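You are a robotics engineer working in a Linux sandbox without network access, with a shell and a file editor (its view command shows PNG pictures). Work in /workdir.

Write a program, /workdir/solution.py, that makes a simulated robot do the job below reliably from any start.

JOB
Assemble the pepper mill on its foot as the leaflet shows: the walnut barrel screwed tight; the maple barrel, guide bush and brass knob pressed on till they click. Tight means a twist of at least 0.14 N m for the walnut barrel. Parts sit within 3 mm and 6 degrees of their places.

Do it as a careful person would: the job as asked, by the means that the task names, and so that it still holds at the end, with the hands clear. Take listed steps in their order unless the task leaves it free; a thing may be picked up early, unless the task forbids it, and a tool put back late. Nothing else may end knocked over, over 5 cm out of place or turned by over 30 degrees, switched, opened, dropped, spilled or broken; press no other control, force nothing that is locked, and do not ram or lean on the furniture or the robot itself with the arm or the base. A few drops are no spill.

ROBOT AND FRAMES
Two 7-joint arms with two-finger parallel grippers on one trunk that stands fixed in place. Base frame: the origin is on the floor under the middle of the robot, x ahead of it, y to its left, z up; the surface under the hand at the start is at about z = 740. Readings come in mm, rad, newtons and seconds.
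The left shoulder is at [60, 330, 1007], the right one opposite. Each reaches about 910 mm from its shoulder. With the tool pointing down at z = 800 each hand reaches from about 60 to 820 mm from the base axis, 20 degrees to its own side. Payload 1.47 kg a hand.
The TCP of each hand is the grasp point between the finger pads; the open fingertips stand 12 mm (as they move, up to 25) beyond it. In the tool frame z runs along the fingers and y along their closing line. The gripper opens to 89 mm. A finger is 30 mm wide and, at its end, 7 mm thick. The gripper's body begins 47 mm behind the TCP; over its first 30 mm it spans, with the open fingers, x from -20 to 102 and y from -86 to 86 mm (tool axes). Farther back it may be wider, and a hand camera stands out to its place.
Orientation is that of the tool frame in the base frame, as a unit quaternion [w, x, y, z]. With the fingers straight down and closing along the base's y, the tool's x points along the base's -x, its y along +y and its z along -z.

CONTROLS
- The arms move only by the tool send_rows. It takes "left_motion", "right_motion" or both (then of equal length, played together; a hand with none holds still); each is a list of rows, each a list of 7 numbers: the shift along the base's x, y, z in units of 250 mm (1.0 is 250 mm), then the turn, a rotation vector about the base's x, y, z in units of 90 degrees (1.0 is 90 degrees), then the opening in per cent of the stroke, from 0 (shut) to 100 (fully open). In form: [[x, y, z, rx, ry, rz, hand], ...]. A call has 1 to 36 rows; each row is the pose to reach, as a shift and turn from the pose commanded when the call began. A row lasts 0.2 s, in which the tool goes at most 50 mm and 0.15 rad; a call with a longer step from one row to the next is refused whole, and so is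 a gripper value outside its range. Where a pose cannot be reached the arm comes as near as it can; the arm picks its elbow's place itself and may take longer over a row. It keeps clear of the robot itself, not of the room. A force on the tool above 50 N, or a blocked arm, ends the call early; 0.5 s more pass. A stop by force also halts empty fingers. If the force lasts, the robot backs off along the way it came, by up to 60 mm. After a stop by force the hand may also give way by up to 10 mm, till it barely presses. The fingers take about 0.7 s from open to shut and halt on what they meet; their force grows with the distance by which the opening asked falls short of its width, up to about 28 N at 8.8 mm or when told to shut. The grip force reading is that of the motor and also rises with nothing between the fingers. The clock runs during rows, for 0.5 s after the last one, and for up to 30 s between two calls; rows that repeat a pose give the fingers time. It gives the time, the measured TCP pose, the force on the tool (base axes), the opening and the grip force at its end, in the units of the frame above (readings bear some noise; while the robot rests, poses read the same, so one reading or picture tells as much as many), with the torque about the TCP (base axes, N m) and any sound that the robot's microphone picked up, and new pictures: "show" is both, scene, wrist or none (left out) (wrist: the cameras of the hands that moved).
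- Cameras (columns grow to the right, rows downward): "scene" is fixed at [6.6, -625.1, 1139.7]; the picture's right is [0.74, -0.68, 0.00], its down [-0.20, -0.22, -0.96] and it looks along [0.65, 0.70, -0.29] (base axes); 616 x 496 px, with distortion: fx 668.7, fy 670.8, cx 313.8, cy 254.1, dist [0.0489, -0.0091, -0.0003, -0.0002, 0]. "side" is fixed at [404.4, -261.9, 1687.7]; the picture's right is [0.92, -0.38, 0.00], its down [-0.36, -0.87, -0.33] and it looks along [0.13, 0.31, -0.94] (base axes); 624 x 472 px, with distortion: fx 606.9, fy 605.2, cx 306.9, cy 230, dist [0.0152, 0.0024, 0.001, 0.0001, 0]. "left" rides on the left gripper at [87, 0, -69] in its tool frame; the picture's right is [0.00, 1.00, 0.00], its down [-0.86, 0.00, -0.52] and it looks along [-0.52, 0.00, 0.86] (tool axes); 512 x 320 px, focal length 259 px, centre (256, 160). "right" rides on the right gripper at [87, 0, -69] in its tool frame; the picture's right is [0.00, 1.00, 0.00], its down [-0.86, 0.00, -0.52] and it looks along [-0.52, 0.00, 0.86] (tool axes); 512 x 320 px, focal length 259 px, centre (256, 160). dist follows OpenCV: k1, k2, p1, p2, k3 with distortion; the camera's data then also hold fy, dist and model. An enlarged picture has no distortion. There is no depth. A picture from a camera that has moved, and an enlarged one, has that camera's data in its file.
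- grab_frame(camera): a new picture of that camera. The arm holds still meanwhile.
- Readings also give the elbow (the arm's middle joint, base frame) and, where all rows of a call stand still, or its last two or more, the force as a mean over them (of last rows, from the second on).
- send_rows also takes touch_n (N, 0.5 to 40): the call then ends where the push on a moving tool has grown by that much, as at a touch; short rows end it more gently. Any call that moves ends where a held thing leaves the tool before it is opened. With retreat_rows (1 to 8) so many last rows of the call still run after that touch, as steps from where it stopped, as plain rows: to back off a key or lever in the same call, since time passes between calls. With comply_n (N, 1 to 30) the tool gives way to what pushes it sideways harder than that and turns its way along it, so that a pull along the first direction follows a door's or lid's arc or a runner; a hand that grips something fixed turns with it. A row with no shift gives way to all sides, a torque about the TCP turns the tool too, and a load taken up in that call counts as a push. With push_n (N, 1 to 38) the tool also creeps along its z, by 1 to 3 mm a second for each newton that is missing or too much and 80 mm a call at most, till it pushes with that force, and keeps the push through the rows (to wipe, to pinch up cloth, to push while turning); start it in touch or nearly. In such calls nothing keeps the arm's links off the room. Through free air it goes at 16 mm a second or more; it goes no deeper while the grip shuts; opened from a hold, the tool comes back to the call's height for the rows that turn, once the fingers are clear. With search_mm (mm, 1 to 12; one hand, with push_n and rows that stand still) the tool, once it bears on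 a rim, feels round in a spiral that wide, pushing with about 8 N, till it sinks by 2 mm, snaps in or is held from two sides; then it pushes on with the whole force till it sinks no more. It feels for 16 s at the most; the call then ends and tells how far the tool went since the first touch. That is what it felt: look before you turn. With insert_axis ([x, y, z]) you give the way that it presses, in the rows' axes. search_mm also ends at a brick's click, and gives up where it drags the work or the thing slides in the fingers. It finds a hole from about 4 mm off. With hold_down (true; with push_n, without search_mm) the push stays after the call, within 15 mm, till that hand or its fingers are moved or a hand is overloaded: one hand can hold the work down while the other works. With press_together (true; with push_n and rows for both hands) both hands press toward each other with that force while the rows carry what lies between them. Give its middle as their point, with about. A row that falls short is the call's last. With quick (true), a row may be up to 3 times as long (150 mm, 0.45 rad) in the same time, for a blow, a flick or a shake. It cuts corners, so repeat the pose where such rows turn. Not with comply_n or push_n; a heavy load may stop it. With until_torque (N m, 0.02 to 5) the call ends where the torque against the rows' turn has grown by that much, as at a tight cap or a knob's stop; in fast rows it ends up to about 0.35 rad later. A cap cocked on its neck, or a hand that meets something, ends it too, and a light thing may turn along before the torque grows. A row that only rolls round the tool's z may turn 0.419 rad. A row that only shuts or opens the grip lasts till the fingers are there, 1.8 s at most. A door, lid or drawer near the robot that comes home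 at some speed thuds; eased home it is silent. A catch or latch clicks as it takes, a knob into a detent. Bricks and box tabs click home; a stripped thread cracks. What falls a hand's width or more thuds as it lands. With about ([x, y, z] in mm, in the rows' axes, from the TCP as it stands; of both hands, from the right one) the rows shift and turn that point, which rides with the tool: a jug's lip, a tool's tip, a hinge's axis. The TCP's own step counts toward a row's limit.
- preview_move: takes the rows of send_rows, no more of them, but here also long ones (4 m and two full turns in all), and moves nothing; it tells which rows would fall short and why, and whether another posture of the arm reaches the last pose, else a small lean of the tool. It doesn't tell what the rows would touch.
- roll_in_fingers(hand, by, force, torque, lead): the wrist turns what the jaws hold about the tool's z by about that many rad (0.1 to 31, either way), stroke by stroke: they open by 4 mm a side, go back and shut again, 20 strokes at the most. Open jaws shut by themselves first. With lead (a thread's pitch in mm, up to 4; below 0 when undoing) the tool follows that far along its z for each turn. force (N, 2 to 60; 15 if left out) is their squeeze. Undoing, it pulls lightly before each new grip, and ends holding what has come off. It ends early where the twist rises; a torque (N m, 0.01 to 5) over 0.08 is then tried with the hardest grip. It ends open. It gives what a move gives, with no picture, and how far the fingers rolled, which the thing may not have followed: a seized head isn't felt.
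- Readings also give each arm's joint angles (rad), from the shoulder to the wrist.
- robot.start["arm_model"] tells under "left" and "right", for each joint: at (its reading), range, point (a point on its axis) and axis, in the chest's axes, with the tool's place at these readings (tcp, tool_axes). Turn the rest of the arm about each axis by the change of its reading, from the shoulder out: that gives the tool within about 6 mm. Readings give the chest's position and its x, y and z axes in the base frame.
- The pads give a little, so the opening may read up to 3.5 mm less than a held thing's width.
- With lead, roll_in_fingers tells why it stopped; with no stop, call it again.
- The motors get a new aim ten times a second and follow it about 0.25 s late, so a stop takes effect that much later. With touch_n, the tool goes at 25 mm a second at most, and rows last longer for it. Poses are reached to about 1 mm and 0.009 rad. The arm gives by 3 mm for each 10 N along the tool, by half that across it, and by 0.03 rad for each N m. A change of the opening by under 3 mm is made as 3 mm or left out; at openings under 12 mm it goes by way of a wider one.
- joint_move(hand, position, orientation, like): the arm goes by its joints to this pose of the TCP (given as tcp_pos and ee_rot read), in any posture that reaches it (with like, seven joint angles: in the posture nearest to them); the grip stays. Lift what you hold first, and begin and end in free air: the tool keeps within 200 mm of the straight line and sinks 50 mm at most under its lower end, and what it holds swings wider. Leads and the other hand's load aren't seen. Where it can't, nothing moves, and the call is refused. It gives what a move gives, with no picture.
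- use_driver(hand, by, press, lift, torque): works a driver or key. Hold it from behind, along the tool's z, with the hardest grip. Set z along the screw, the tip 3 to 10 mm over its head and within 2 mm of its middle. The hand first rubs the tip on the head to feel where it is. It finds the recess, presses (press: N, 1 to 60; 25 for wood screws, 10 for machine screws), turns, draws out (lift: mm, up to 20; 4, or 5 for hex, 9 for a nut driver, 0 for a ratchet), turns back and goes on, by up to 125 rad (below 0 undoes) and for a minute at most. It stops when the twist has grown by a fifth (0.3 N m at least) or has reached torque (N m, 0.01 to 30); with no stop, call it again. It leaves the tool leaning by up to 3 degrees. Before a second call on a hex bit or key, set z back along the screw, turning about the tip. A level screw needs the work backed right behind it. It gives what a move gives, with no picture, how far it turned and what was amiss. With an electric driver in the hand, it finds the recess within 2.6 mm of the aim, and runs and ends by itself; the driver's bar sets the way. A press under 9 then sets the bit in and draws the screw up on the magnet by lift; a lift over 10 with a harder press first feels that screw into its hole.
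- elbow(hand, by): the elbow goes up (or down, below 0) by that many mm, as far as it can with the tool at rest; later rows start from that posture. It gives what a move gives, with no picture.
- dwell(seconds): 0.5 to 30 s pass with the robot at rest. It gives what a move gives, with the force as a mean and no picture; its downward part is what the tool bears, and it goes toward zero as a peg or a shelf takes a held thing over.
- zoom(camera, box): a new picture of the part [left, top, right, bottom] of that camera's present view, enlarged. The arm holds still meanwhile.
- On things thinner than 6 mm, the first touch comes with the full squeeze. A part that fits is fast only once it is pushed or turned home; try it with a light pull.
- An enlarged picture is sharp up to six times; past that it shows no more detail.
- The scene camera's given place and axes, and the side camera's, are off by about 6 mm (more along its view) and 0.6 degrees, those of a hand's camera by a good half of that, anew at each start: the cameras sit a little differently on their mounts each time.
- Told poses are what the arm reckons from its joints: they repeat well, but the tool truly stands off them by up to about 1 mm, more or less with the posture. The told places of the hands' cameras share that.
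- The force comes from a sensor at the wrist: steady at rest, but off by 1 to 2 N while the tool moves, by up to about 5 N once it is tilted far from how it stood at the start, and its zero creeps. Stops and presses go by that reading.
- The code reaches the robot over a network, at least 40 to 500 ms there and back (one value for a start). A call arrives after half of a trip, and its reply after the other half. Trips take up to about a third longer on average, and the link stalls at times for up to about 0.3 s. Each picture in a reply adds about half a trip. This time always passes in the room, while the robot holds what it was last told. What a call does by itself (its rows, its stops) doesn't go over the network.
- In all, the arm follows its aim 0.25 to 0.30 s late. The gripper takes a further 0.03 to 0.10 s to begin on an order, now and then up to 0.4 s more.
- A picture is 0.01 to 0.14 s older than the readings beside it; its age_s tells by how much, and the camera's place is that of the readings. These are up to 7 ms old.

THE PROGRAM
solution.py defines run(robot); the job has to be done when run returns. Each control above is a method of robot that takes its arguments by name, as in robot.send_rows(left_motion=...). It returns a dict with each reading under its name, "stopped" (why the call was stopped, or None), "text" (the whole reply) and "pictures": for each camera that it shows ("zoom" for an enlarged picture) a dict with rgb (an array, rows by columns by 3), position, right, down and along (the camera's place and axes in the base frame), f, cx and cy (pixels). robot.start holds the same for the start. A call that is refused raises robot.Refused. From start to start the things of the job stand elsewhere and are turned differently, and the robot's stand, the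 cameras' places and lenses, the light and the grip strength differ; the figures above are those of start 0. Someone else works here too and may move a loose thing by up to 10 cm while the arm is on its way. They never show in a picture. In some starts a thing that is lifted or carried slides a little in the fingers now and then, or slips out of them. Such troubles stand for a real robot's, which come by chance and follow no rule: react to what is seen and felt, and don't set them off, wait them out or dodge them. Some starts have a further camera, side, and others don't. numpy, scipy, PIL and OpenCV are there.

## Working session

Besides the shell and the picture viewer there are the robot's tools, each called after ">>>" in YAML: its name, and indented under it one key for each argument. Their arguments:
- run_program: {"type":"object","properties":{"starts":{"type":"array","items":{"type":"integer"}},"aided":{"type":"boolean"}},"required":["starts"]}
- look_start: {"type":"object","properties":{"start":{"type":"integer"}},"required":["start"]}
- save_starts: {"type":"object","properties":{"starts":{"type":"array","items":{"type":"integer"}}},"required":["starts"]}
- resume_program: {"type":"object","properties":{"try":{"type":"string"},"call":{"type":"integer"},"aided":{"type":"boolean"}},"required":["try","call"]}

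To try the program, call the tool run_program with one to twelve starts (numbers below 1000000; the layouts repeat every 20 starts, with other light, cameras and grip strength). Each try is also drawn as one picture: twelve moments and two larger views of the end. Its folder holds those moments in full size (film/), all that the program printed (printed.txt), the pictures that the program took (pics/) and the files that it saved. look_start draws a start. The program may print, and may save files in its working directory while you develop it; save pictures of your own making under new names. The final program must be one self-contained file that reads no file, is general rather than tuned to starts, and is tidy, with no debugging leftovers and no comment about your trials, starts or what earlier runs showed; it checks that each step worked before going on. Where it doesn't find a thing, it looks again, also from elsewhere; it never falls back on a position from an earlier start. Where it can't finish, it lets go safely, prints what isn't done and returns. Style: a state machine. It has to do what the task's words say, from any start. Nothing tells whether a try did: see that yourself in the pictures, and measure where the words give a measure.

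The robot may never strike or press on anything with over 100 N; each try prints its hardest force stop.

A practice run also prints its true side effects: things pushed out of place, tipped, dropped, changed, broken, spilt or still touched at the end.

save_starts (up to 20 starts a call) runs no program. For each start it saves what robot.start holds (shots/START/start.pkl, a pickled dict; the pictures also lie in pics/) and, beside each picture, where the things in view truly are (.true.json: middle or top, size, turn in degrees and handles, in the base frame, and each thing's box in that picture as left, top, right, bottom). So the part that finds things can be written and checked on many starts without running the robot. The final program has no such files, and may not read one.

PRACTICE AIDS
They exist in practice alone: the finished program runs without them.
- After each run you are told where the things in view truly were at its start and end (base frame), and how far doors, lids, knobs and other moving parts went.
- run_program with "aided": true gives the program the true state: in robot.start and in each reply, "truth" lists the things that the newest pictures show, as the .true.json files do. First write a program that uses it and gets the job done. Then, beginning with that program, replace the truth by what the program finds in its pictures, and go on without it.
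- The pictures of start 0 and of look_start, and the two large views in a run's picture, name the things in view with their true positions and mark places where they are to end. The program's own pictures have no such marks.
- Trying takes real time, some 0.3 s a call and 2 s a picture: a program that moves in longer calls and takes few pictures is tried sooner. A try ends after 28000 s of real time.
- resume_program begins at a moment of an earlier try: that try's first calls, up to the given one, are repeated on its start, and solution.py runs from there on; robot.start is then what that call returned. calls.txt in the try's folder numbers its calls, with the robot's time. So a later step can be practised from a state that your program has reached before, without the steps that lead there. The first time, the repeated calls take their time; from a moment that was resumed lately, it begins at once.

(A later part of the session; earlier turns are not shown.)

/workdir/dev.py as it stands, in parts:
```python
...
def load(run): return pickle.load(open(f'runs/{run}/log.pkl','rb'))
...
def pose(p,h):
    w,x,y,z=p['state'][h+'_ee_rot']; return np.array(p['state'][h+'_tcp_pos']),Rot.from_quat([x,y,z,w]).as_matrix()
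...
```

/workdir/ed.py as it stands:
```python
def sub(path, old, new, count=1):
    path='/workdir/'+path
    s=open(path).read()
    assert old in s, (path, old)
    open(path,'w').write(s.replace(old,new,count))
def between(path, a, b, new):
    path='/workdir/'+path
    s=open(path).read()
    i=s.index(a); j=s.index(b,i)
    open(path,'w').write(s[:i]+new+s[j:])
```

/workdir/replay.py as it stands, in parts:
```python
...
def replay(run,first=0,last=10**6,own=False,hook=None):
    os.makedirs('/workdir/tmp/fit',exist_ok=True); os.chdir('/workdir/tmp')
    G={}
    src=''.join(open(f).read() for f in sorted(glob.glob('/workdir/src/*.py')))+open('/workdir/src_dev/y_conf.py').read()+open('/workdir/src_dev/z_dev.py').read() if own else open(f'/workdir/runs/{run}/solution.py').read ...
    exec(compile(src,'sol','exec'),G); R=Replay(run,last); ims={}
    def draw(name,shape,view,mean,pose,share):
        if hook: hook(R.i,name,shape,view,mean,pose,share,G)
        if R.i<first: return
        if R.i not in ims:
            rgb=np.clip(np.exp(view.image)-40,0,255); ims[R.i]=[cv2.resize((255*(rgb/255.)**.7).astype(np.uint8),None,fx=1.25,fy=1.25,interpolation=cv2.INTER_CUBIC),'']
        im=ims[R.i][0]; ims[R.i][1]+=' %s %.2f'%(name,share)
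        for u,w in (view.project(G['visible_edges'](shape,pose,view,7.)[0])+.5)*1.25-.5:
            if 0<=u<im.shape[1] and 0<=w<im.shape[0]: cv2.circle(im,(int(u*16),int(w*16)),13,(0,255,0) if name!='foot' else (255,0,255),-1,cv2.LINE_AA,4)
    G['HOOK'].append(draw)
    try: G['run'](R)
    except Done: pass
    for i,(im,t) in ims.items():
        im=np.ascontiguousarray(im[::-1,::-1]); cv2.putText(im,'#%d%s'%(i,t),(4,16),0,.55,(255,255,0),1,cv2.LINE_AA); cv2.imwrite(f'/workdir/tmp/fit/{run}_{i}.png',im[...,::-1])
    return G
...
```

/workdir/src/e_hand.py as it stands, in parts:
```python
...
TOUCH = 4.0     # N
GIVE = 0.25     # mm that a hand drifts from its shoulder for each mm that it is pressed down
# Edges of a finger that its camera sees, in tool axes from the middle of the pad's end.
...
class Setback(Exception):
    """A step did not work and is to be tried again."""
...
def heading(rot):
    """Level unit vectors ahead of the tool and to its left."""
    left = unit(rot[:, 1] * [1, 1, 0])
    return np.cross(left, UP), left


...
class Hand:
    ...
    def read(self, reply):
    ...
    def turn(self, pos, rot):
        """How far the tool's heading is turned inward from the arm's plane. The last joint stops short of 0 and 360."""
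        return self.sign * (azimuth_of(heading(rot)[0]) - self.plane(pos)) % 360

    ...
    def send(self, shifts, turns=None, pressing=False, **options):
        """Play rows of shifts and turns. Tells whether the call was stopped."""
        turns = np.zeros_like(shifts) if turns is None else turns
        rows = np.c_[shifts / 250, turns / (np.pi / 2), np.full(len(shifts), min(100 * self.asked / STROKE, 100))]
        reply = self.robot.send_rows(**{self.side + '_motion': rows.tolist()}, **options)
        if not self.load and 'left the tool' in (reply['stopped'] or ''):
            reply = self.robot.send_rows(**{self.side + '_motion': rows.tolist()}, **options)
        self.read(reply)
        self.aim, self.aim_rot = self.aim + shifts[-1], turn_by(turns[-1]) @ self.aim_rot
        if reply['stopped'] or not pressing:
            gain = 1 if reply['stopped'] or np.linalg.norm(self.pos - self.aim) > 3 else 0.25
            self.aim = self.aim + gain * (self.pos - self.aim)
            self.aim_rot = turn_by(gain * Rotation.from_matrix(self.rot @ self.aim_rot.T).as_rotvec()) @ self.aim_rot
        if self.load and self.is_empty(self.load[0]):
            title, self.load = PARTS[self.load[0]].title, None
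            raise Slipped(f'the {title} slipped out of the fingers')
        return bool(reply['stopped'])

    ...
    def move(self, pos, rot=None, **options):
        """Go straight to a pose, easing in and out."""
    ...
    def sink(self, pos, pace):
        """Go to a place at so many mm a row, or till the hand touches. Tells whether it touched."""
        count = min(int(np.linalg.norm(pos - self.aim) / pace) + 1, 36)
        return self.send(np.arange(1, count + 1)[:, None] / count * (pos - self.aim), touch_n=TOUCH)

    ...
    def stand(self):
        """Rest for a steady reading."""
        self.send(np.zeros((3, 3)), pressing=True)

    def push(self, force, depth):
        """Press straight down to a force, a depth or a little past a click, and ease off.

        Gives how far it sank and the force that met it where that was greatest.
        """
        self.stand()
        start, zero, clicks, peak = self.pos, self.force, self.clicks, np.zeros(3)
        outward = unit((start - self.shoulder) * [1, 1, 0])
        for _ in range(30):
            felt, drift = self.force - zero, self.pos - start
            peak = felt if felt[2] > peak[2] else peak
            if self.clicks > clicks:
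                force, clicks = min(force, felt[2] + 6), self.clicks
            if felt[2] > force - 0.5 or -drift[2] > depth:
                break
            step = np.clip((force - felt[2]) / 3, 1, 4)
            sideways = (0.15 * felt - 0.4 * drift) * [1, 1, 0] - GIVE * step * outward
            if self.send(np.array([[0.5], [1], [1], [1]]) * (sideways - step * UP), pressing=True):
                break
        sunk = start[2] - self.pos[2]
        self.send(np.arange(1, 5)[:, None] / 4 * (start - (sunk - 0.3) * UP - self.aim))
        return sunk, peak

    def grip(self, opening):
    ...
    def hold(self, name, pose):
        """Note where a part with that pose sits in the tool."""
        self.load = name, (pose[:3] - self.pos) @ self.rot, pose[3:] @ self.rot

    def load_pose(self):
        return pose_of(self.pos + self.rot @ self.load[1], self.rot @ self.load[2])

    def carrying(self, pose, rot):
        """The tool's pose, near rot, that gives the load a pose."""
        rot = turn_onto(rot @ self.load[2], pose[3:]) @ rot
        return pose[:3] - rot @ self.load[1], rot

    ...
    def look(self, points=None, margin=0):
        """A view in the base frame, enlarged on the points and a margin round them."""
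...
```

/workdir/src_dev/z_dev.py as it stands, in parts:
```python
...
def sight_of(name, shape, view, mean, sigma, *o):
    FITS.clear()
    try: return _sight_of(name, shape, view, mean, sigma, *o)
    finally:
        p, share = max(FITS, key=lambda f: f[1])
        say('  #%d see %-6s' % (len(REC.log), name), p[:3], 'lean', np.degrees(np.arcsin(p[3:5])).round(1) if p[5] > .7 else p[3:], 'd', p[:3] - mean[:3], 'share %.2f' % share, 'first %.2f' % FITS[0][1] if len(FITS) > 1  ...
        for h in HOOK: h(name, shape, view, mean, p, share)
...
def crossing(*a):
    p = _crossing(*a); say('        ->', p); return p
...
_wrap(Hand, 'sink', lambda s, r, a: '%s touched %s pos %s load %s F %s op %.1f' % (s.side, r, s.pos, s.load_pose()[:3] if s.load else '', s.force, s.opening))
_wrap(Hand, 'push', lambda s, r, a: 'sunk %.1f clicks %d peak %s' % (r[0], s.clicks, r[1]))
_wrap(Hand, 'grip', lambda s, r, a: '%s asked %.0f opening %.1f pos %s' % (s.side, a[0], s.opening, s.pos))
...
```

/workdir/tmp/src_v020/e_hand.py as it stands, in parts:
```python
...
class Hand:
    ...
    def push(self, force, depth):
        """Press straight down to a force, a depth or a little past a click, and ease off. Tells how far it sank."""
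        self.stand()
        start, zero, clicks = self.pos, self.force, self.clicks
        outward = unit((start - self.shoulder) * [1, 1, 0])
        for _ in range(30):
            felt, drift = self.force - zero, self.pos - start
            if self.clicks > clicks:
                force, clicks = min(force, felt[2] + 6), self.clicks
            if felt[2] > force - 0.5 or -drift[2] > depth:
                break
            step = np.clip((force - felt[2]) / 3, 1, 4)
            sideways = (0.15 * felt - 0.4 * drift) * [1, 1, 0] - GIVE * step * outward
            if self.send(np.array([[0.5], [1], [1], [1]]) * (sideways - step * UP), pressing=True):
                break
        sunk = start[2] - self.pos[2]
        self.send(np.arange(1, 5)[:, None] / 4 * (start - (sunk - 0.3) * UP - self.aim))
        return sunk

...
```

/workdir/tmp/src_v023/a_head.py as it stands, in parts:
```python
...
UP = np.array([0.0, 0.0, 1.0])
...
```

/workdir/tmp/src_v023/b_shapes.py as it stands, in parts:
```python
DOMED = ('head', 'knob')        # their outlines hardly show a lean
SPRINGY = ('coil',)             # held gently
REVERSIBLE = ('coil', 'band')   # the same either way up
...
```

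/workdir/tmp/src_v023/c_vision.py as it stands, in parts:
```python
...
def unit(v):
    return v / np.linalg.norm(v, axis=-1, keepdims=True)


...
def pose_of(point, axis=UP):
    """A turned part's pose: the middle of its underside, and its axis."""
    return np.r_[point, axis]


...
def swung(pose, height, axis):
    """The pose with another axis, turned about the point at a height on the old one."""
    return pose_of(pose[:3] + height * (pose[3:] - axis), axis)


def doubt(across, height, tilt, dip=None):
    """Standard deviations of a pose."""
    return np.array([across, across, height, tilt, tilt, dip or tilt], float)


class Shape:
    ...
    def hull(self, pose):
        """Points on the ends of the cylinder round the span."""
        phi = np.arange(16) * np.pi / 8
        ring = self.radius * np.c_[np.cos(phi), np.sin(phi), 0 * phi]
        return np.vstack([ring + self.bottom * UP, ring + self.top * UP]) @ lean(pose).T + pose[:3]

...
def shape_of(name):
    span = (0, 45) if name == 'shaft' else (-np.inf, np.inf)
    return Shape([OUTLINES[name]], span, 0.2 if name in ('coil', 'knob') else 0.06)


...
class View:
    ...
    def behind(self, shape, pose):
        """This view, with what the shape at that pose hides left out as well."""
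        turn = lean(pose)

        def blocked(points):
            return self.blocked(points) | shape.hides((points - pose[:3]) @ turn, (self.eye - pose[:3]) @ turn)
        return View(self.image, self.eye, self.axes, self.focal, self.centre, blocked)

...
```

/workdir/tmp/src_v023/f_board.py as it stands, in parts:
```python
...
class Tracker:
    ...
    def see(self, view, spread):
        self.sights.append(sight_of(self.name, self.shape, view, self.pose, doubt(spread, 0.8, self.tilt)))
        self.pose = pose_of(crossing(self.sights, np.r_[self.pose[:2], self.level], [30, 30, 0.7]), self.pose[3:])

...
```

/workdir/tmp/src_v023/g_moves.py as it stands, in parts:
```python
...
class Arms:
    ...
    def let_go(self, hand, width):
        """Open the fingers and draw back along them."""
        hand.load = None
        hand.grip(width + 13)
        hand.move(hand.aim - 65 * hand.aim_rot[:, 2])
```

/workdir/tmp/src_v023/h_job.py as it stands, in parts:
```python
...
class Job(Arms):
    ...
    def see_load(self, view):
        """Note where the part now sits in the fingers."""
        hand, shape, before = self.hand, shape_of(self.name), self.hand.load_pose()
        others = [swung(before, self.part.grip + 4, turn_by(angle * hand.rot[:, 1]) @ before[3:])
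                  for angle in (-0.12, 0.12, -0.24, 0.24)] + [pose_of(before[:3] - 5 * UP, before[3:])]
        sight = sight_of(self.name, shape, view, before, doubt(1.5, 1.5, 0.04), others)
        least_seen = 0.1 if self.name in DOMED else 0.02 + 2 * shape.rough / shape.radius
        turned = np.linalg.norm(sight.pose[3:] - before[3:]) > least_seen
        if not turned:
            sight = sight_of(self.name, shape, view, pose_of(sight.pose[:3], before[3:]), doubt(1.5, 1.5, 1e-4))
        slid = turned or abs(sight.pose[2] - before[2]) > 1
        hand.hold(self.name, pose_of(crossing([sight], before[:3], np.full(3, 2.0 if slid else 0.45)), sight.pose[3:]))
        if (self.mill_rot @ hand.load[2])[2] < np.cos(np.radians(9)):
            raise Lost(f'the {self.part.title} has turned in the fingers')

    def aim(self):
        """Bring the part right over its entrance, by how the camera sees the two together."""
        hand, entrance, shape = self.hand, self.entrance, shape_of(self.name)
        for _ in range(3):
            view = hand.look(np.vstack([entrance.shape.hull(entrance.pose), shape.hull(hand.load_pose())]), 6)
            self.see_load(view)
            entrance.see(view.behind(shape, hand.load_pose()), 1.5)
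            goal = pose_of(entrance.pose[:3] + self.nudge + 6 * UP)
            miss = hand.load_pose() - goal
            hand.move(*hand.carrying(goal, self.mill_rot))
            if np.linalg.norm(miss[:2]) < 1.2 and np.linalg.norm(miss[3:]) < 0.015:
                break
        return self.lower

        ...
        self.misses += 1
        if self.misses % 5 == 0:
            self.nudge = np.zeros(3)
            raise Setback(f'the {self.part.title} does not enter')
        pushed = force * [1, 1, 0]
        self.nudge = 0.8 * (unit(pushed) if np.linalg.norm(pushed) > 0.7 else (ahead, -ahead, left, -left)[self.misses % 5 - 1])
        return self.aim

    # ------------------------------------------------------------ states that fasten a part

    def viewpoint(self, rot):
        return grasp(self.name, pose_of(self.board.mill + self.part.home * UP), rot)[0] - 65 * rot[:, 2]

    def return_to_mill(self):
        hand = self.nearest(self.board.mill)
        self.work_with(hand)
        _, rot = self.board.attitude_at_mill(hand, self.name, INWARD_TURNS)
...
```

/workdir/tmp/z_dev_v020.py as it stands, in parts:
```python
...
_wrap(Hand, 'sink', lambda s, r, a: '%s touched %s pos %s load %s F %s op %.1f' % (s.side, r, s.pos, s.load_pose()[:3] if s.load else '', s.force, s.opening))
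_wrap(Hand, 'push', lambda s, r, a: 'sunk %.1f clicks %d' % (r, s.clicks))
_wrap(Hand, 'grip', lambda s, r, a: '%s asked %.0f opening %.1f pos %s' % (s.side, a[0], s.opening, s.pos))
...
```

```bash
cd /workdir && awk '/== pick band/{c++} c>=1' runs/024_start10/trace.txt | sed -n 53,112p | cut -c1-190
```

```text
== put_down band  #291 t=548
  #294 sink right touched False pos [527.98   9.15 791.77] load [532.79   9.6  765.66] F [-1.7  0.9  0.9] op 46.4
    #295 send_rows ["stopped in row 10 (right hand): the force on the tool changed by as much as was asked; the commanded pose now lies on the row's line, as far along as "]
  #295 sink right touched True pos [527.18  10.05 780.87] load [531.92  10.5  754.75] F [-1.7  1.3  1.3] op 46.4
  #296 grip right asked 60 opening 60.3 pos [527.28  10.05 780.87]
  #297 put_down [532.41  10.17 754.     0.     0.     1.  ] turn 43 x -0.73
== survey band  #297 t=568
  #300 survey {'head': (0.98, 586, -244), 'band': (0.85, 533, 11), 'bush': (0.86, 480, -240), 'foot': (0.79, 603, -48), 'collar': (0.81, 559, -154)}
  #302 swing left [ 0.32 -0.38 -0.2   2.14 -0.07  1.37 -2.5 ]
  #304 survey {'band': (0.85, 533, 10), 'knob': (0.91, 555, 136), 'maple': (0.8, 644, 137), 'collar': (0.84, 559, -155), 'foot': (0.77, 604, -49)}
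== calibrate band  #304 t=588
== search band  #304 t=588
  #306 tile 0.78 [533.08  10.14 754.69   0.    -0.     1.  ] 0.39 [519.09  11.03 776.96  -1.     0.07   0.02] 0.33 [521.76  25.14 777.87  -0.2    0.98  -0.07]
== inspect band  #306 t=594
  #310 see band   [532.33   9.81 755.49] lean [0.3 0. ] d [-0.75 -0.34  0.8 ] share 0.85  TRUE [533.0, 9.0] z[754.0, 762.0] t0
  #310 see band   [532.37   9.92 755.51] lean [ 0.3 -0.1] d [-0.7  -0.22  0.82] share 0.78  TRUE [533.0, 9.0] z[754.0, 762.0] t0
        -> [532.44   9.83 755.38]
        -> [532.47   9.83 763.39]
  #310 inspect [532.46   9.83 754.     0.     0.     1.  ]
== choose band  #310 t=600
  #311 choose right pose [532.46   9.83 754.     0.     0.     1.  ] pick turn 45 x -0.60 mill turn 45
== sight_mill band  #311 t=603
  #313 see foot   [601.91 -48.41 838.26] lean [-0.  0.] d [-1.13 -0.24  0.26] share 0.91  TRUE [603.0, -50.0] z[754.0, 778.0] t0
        -> [602.04 -48.51 838.12]
  #315 see foot   [601.85 -48.72 838.48] lean [-0. -0.] d [-0.19 -0.21  0.36] share 0.91  TRUE [603.0, -50.0] z[754.0, 778.0] t0
        -> [602.18 -48.65 838.12]
== pick band  #315 t=609
  #317 see band   [532.23  10.13 754.22] lean [ 0. -0.] d [-0.23  0.3   0.22] share 0.86  TRUE [533.0, 9.0] z[754.0, 762.0] t0
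        -> [532.37  10.11 754.07]
  #319 see band   [532.18  10.31 754.1 ] lean [-0. -0.] d [-0.19  0.2   0.03] share 0.81  TRUE [533.0, 9.0] z[754.0, 762.0] t0
        -> [532.31  10.24 754.05]
  #321 see band   [532.2   10.37 753.89] lean [ 0. -0.] d [-0.11  0.13 -0.17] share 0.89  TRUE [533.0, 9.0] z[754.0, 762.0] t0
        -> [532.41  10.29 753.9 ]
  #322 sink right touched False pos [530.2   10.43 781.35] load  F [-1.8  1.7  0.9] op 65.5
  #323 grip right asked 0 opening 46.4 pos [530.2   10.73 782.15]
== carry band  #323 t=625
== aim band  #328 t=636
  #329 see band   [602.05 -48.87 847.54] lean [ 1.5 -0.3] d [-0.01 -0.07 -1.74] share 0.76  TRUE [602.0, -50.0] z[847.0, 857.0] t2
        -> [602.03 -48.87 847.55]
  #329 see foot   [602.16 -48.73 837.99] lean [0. 0.] d [-0.01 -0.08 -0.14] share 0.87  TRUE [603.0, -50.0] z[754.0, 778.0] t0
        -> [602.17 -48.71 838.03]
  #331 see band   [600.46 -48.1  844.33] lean [ 0.2 -0.3] d [-0.76  0.38  0.17] share 0.76  TRUE [601.0, -49.0] z[845.0, 853.0] t0
  #331 see band   [600.82 -48.23 844.28] lean [-0.  -0.2] d [ 0.36 -0.13 -0.05] share 0.76  TRUE [601.0, -49.0] z[845.0, 853.0] t0
        -> [601.06 -48.32 844.22]
  #331 see foot   [602.08 -48.57 837.9 ] lean [-0.  0.] d [-0.1   0.14 -0.13] share 0.88  TRUE [603.0, -50.0] z[754.0, 778.0] t0
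        -> [602.18 -48.66 837.95]
== lower band  #331 t=638
    #332 send_rows ["stopped in row 11 (right hand): the force on the tool changed by as much as was asked; the commanded pose now lies on the row's line, as far along as "]
  #332 sink right touched True pos [599.1  -47.87 865.98] load [601.95 -48.64 836.14] F [-1.6  1.5  1.2] op 46.1
      #333 press [598.5  -47.97 866.08] aim [ 0.6  0.1 -0.1] F [-1.2  1.4  2. ] T [-0.18 -0.18 -0.08]
      #334 press [598.6  -48.07 865.78] aim [-0.02 -0.07 -2.13] F [-0.8  0.9  4.5] T [-0.21 -0.23 -0.08]
      #335 press [598.5  -47.67 865.58] aim [-0.23 -0.68 -3.43] F [-1.7  0.4  6.8] T [-0.22 -0.25 -0.1 ]
      #336 press [598.4  -47.77 865.48] aim [-0.43 -0.97 -4.33] F [-1.1  1.4  6.7] T [-0.19 -0.26 -0.1 ]
      #337 press [598.5  -47.77 865.38] aim [-0.69 -1.16 -5.23] F [-1.5  1.2  8.1] T [-0.2  -0.25 -0.09]
      #338 press [598.3  -47.77 865.28] aim [-0.76 -1.39 -6.13] F [-0.7  1.1  9. ] T [-0.19 -0.3  -0.08]
  #339 push sunk 0.8 clicks 0 peak [ 0.5 -0.3  7. ]
== back_off band  #339 t=651
== aim band  #340 t=652
  #341 see band   [600.89 -48.11 846.16] lean [-2.3  0.5] d [ 0.   -0.01  0.05] share 0.77  TRUE [601.0, -49.0] z[845.0, 856.0] t2
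        -> [600.9  -48.11 846.16]
```

```bash
cd /workdir && python3 - <<'E'
from ed import sub, between
sub('src/e_hand.py','''            gain = 1 if reply['stopped'] or np.linalg.norm(self.pos - self.aim) > 3 else 0.25
            self.aim = self.aim + gain * (self.pos - self.aim)
''','''            gain = 1 if reply['stopped'] or np.linalg.norm(self.pos - self.aim) > 3 else 0.25
            self.aim = self.pos - (1 - gain) * np.clip(self.pos - self.aim, -STICTION, STICTION)
''')
sub('src/e_hand.py',"GIVE = 0.25 ","STICTION = 0.4  # mm that a hand may stop off its aim\nGIVE = 0.25 ")
sub('src/b_shapes.py',"SPRINGY =","PEGS = ('shaft', 'burr', 'walnut')  # go into something; the others go over something\nSPRINGY =") if 'SPRINGY' in open('/workdir/src/b_shapes.py').read() else sub('src/a_head.py',"SPRINGY =","PEGS = ('shaft', 'burr', 'walnut')  # go into something; the others go over something\nSPRINGY =")
between('src/h_job.py',"        sight = sight_of(self.name, shape, view, before, doubt(1.5, 1.5, 0.04), others)","        if (self.mill_rot @","""        sight = sight_of(self.name, shape, view, before, doubt(1.5, 1.5, 0.04), others)
        turned = np.linalg.norm(sight.pose[3:] - before[3:])
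        if turned < (0.1 if self.name in DOMED else 0.008 + 2 * shape.rough / shape.radius):
            sight, turned = sight._replace(pose=swung(sight.pose, shape.top / 2, before[3:])), 0
        slid = turned > 0.03 or abs(sight.pose[2] - before[2]) > 1
        hand.hold(self.name, pose_of(crossing([sight], before[:3], np.full(3, 2.0 if slid else 0.45)), sight.pose[3:]))
""")
between('src/h_job.py',"    def aim(self):","    # ------------------------------------------------------------ states that fasten",'''    def see_load_and_entrance(self):
        hand, entrance, shape = self.hand, self.entrance, shape_of(self.name)
        view = hand.look(np.vstack([entrance.shape.hull(entrance.pose), shape.hull(hand.load_pose())]), 6)
        self.see_load(view)
        entrance.see(view.behind(shape, hand.load_pose()), 1.5)

    def aim(self):
        """Bring the part right over its entrance, by how the camera sees the two together."""
        hand = self.hand
        for _ in range(3):
            self.see_load_and_entrance()
            goal = pose_of(self.entrance.pose[:3] + self.nudge + 6 * UP)
            miss = hand.load_pose() - goal
            hand.move(*hand.carrying(goal, self.mill_rot))
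            if np.linalg.norm(miss[:2]) < 1.0 and np.linalg.norm(miss[3:]) < 0.015:
                break
        return self.lower

    def lower(self):
        """Feel the part into its place, slowly where it enters and where it lands, and let go."""
        hand, part = self.hand, self.part

        def height():
            return hand.load_pose()[2] - self.entrance.pose[2] + part.entry

        def goes_down(goal, pace, gently=False):
            for _ in range(3):
                if height() < max(goal, part.rest) + 1.5:
                    break
                touched = hand.sink(np.r_[hand.aim[:2], hand.pos[2] + max(goal, part.rest - 2) - height()], pace)
                if touched and height() > part.rest + 1.5 and hand.push(2.2 if gently else 7, 3) < (3 if gently else 1):
                    return False
            return True

        loose_at_first = part.entry > part.rest + 2
        if not goes_down(part.entry - 6, 1.2, loose_at_first and self.misses < 3):
            return self.back_off
        if goes_down(part.rest + 10, 5.0) and goes_down(part.rest - 2, 1.5) and not loose_at_first:
            hand.push(10, 3)
        self.in_mill, self.gap = True, max(height(), part.home) - part.home
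        self.let_go(hand, part.width)
        return self.check

    def back_off(self):
        """Lift a part that has caught at its entrance. How it has tipped tells where to aim; else try each way in turn."""
        hand, (ahead, left), before = self.hand, heading(self.mill_rot), self.hand.load[2]
        hand.move(hand.aim + (self.entrance.pose[2] + 8 - hand.load_pose()[2]) * UP)
        self.misses += 1
        if self.misses % 6 == 0:
            self.nudge = np.zeros(3)
            raise Setback(f'the {self.part.title} does not enter')
        self.see_load_and_entrance()
        tipped = hand.rot @ (hand.load[2] - before) * [1, 1, 0]
        if np.linalg.norm(tipped) > 0.012:
            self.nudge = self.nudge + (0.4 if self.name in PEGS else -0.4) * unit(tipped)
        else:
            self.nudge = 0.8 * (0 * UP, ahead, -ahead, left, -left)[self.misses % 6 - 1]
        return self.aim

''')
sub('src/e_hand.py','''        """Press straight down to a force, a depth or a little past a click, and ease off.

        Gives how far it sank and the force that met it where that was greatest.
        """
        self.stand()
        start, zero, clicks, peak = self.pos, self.force, self.clicks, np.zeros(3)
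''','''        """Press straight down to a force, a depth or a little past a click, and ease off. Tells how far it sank."""
        self.stand()
        start, zero, clicks = self.pos, self.force, self.clicks
''')
sub('src/e_hand.py',"            peak = felt if felt[2] > peak[2] else peak\n","")
sub('src/e_hand.py',"        return sunk, peak\n","        return sunk\n")
sub('src_dev/z_dev.py',"'sunk %.1f clicks %d peak %s' % (r[0], s.clicks, r[1])","'sunk %.1f clicks %d' % (r, s.clicks)")
E
grep -n "PEGS =" -B3 -A4 src/*.py | cut -c1-150; ./build.sh dev
```

```text
src/b_shapes.py-1-
src/b_shapes.py-2-DOMED = ('head', 'knob')        # their outlines hardly show a lean
src/b_shapes.py:3:PEGS = ('shaft', 'burr', 'walnut')  # go into something; the others go over something
src/b_shapes.py-4-SPRINGY = ('coil',)             # held gently
src/b_shapes.py-5-REVERSIBLE = ('coil', 'band')   # the same either way up
src/b_shapes.py-6-
src/b_shapes.py-7-# (radius, height) outlines in mm, from each part's underside; the shaft's from the underside of its cone.
1630 solution.py
```

```bash
cd /workdir && ls && wc -l src/*.py src_dev/*.py
```

```text
ba.py
bench.py
build.sh
calls.py
cmp.py
ctl.py
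dev.py
dv.py
e1.py
e10.py
e2.py
e3.py
e3lib.py
e4.py
e5.py
e6.py
e7.py
e8.py
e9.py
ed.py
elbows.py
fing.py
inhand.py
kin0.py
lasttruth.py
lib0.py
miss.py
mont.py
pics
prof0.py
prof1.py
reach.py
refit.py
replay.py
runs
shots
slips.py
solution.py
src
src_dev
start0
summ.py
t1.py
t2.py
t3.py
t4.py
t5.py
tmp
   43 src/a_head.py
   27 src/b_shapes.py
  291 src/c_vision.py
  102 src/d_survey.py
  336 src/e_hand.py
  133 src/f_board.py
   93 src/g_moves.py
  484 src/h_job.py
    3 src_dev/y_conf.py
  118 src_dev/z_dev.py
 1630 total
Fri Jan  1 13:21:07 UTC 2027 applied coil/deadband/screw fixes (hold_mill + screw states)
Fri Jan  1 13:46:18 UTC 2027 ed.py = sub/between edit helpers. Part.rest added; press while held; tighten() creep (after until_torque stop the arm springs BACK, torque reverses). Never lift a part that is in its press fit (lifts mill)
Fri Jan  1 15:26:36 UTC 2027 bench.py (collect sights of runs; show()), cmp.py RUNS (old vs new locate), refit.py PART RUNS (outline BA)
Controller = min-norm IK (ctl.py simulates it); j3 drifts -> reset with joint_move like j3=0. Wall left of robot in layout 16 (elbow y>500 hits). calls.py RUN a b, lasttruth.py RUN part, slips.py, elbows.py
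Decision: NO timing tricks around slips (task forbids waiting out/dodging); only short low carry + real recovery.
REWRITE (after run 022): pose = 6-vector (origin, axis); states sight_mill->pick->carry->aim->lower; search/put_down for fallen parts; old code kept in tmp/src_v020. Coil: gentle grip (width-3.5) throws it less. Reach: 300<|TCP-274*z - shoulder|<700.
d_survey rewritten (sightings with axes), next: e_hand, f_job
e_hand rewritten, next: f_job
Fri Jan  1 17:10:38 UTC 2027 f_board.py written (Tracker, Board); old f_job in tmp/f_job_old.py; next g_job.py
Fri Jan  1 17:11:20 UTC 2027 g_moves.py, first half of h_job.py written
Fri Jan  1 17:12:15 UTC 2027 h_job.py complete (untested); next: z_dev.py update, test aided
dev conf: src_dev/y_conf.py RESUME=(run, call, index among states at that call) (states.pkl; only for non-resumed runs), DROPS={(part,state):((dx,dy,dz),roll)}
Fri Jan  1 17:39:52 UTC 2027 run 023 (11,12 aided) OK with rewrite
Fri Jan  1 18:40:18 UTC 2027 run 024 (10,13,16,19,1,5 aided) all OK by final heights
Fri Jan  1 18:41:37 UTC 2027 see_load free fit, stiction deadband, gentle first push, back_off by tipping (untested)
```

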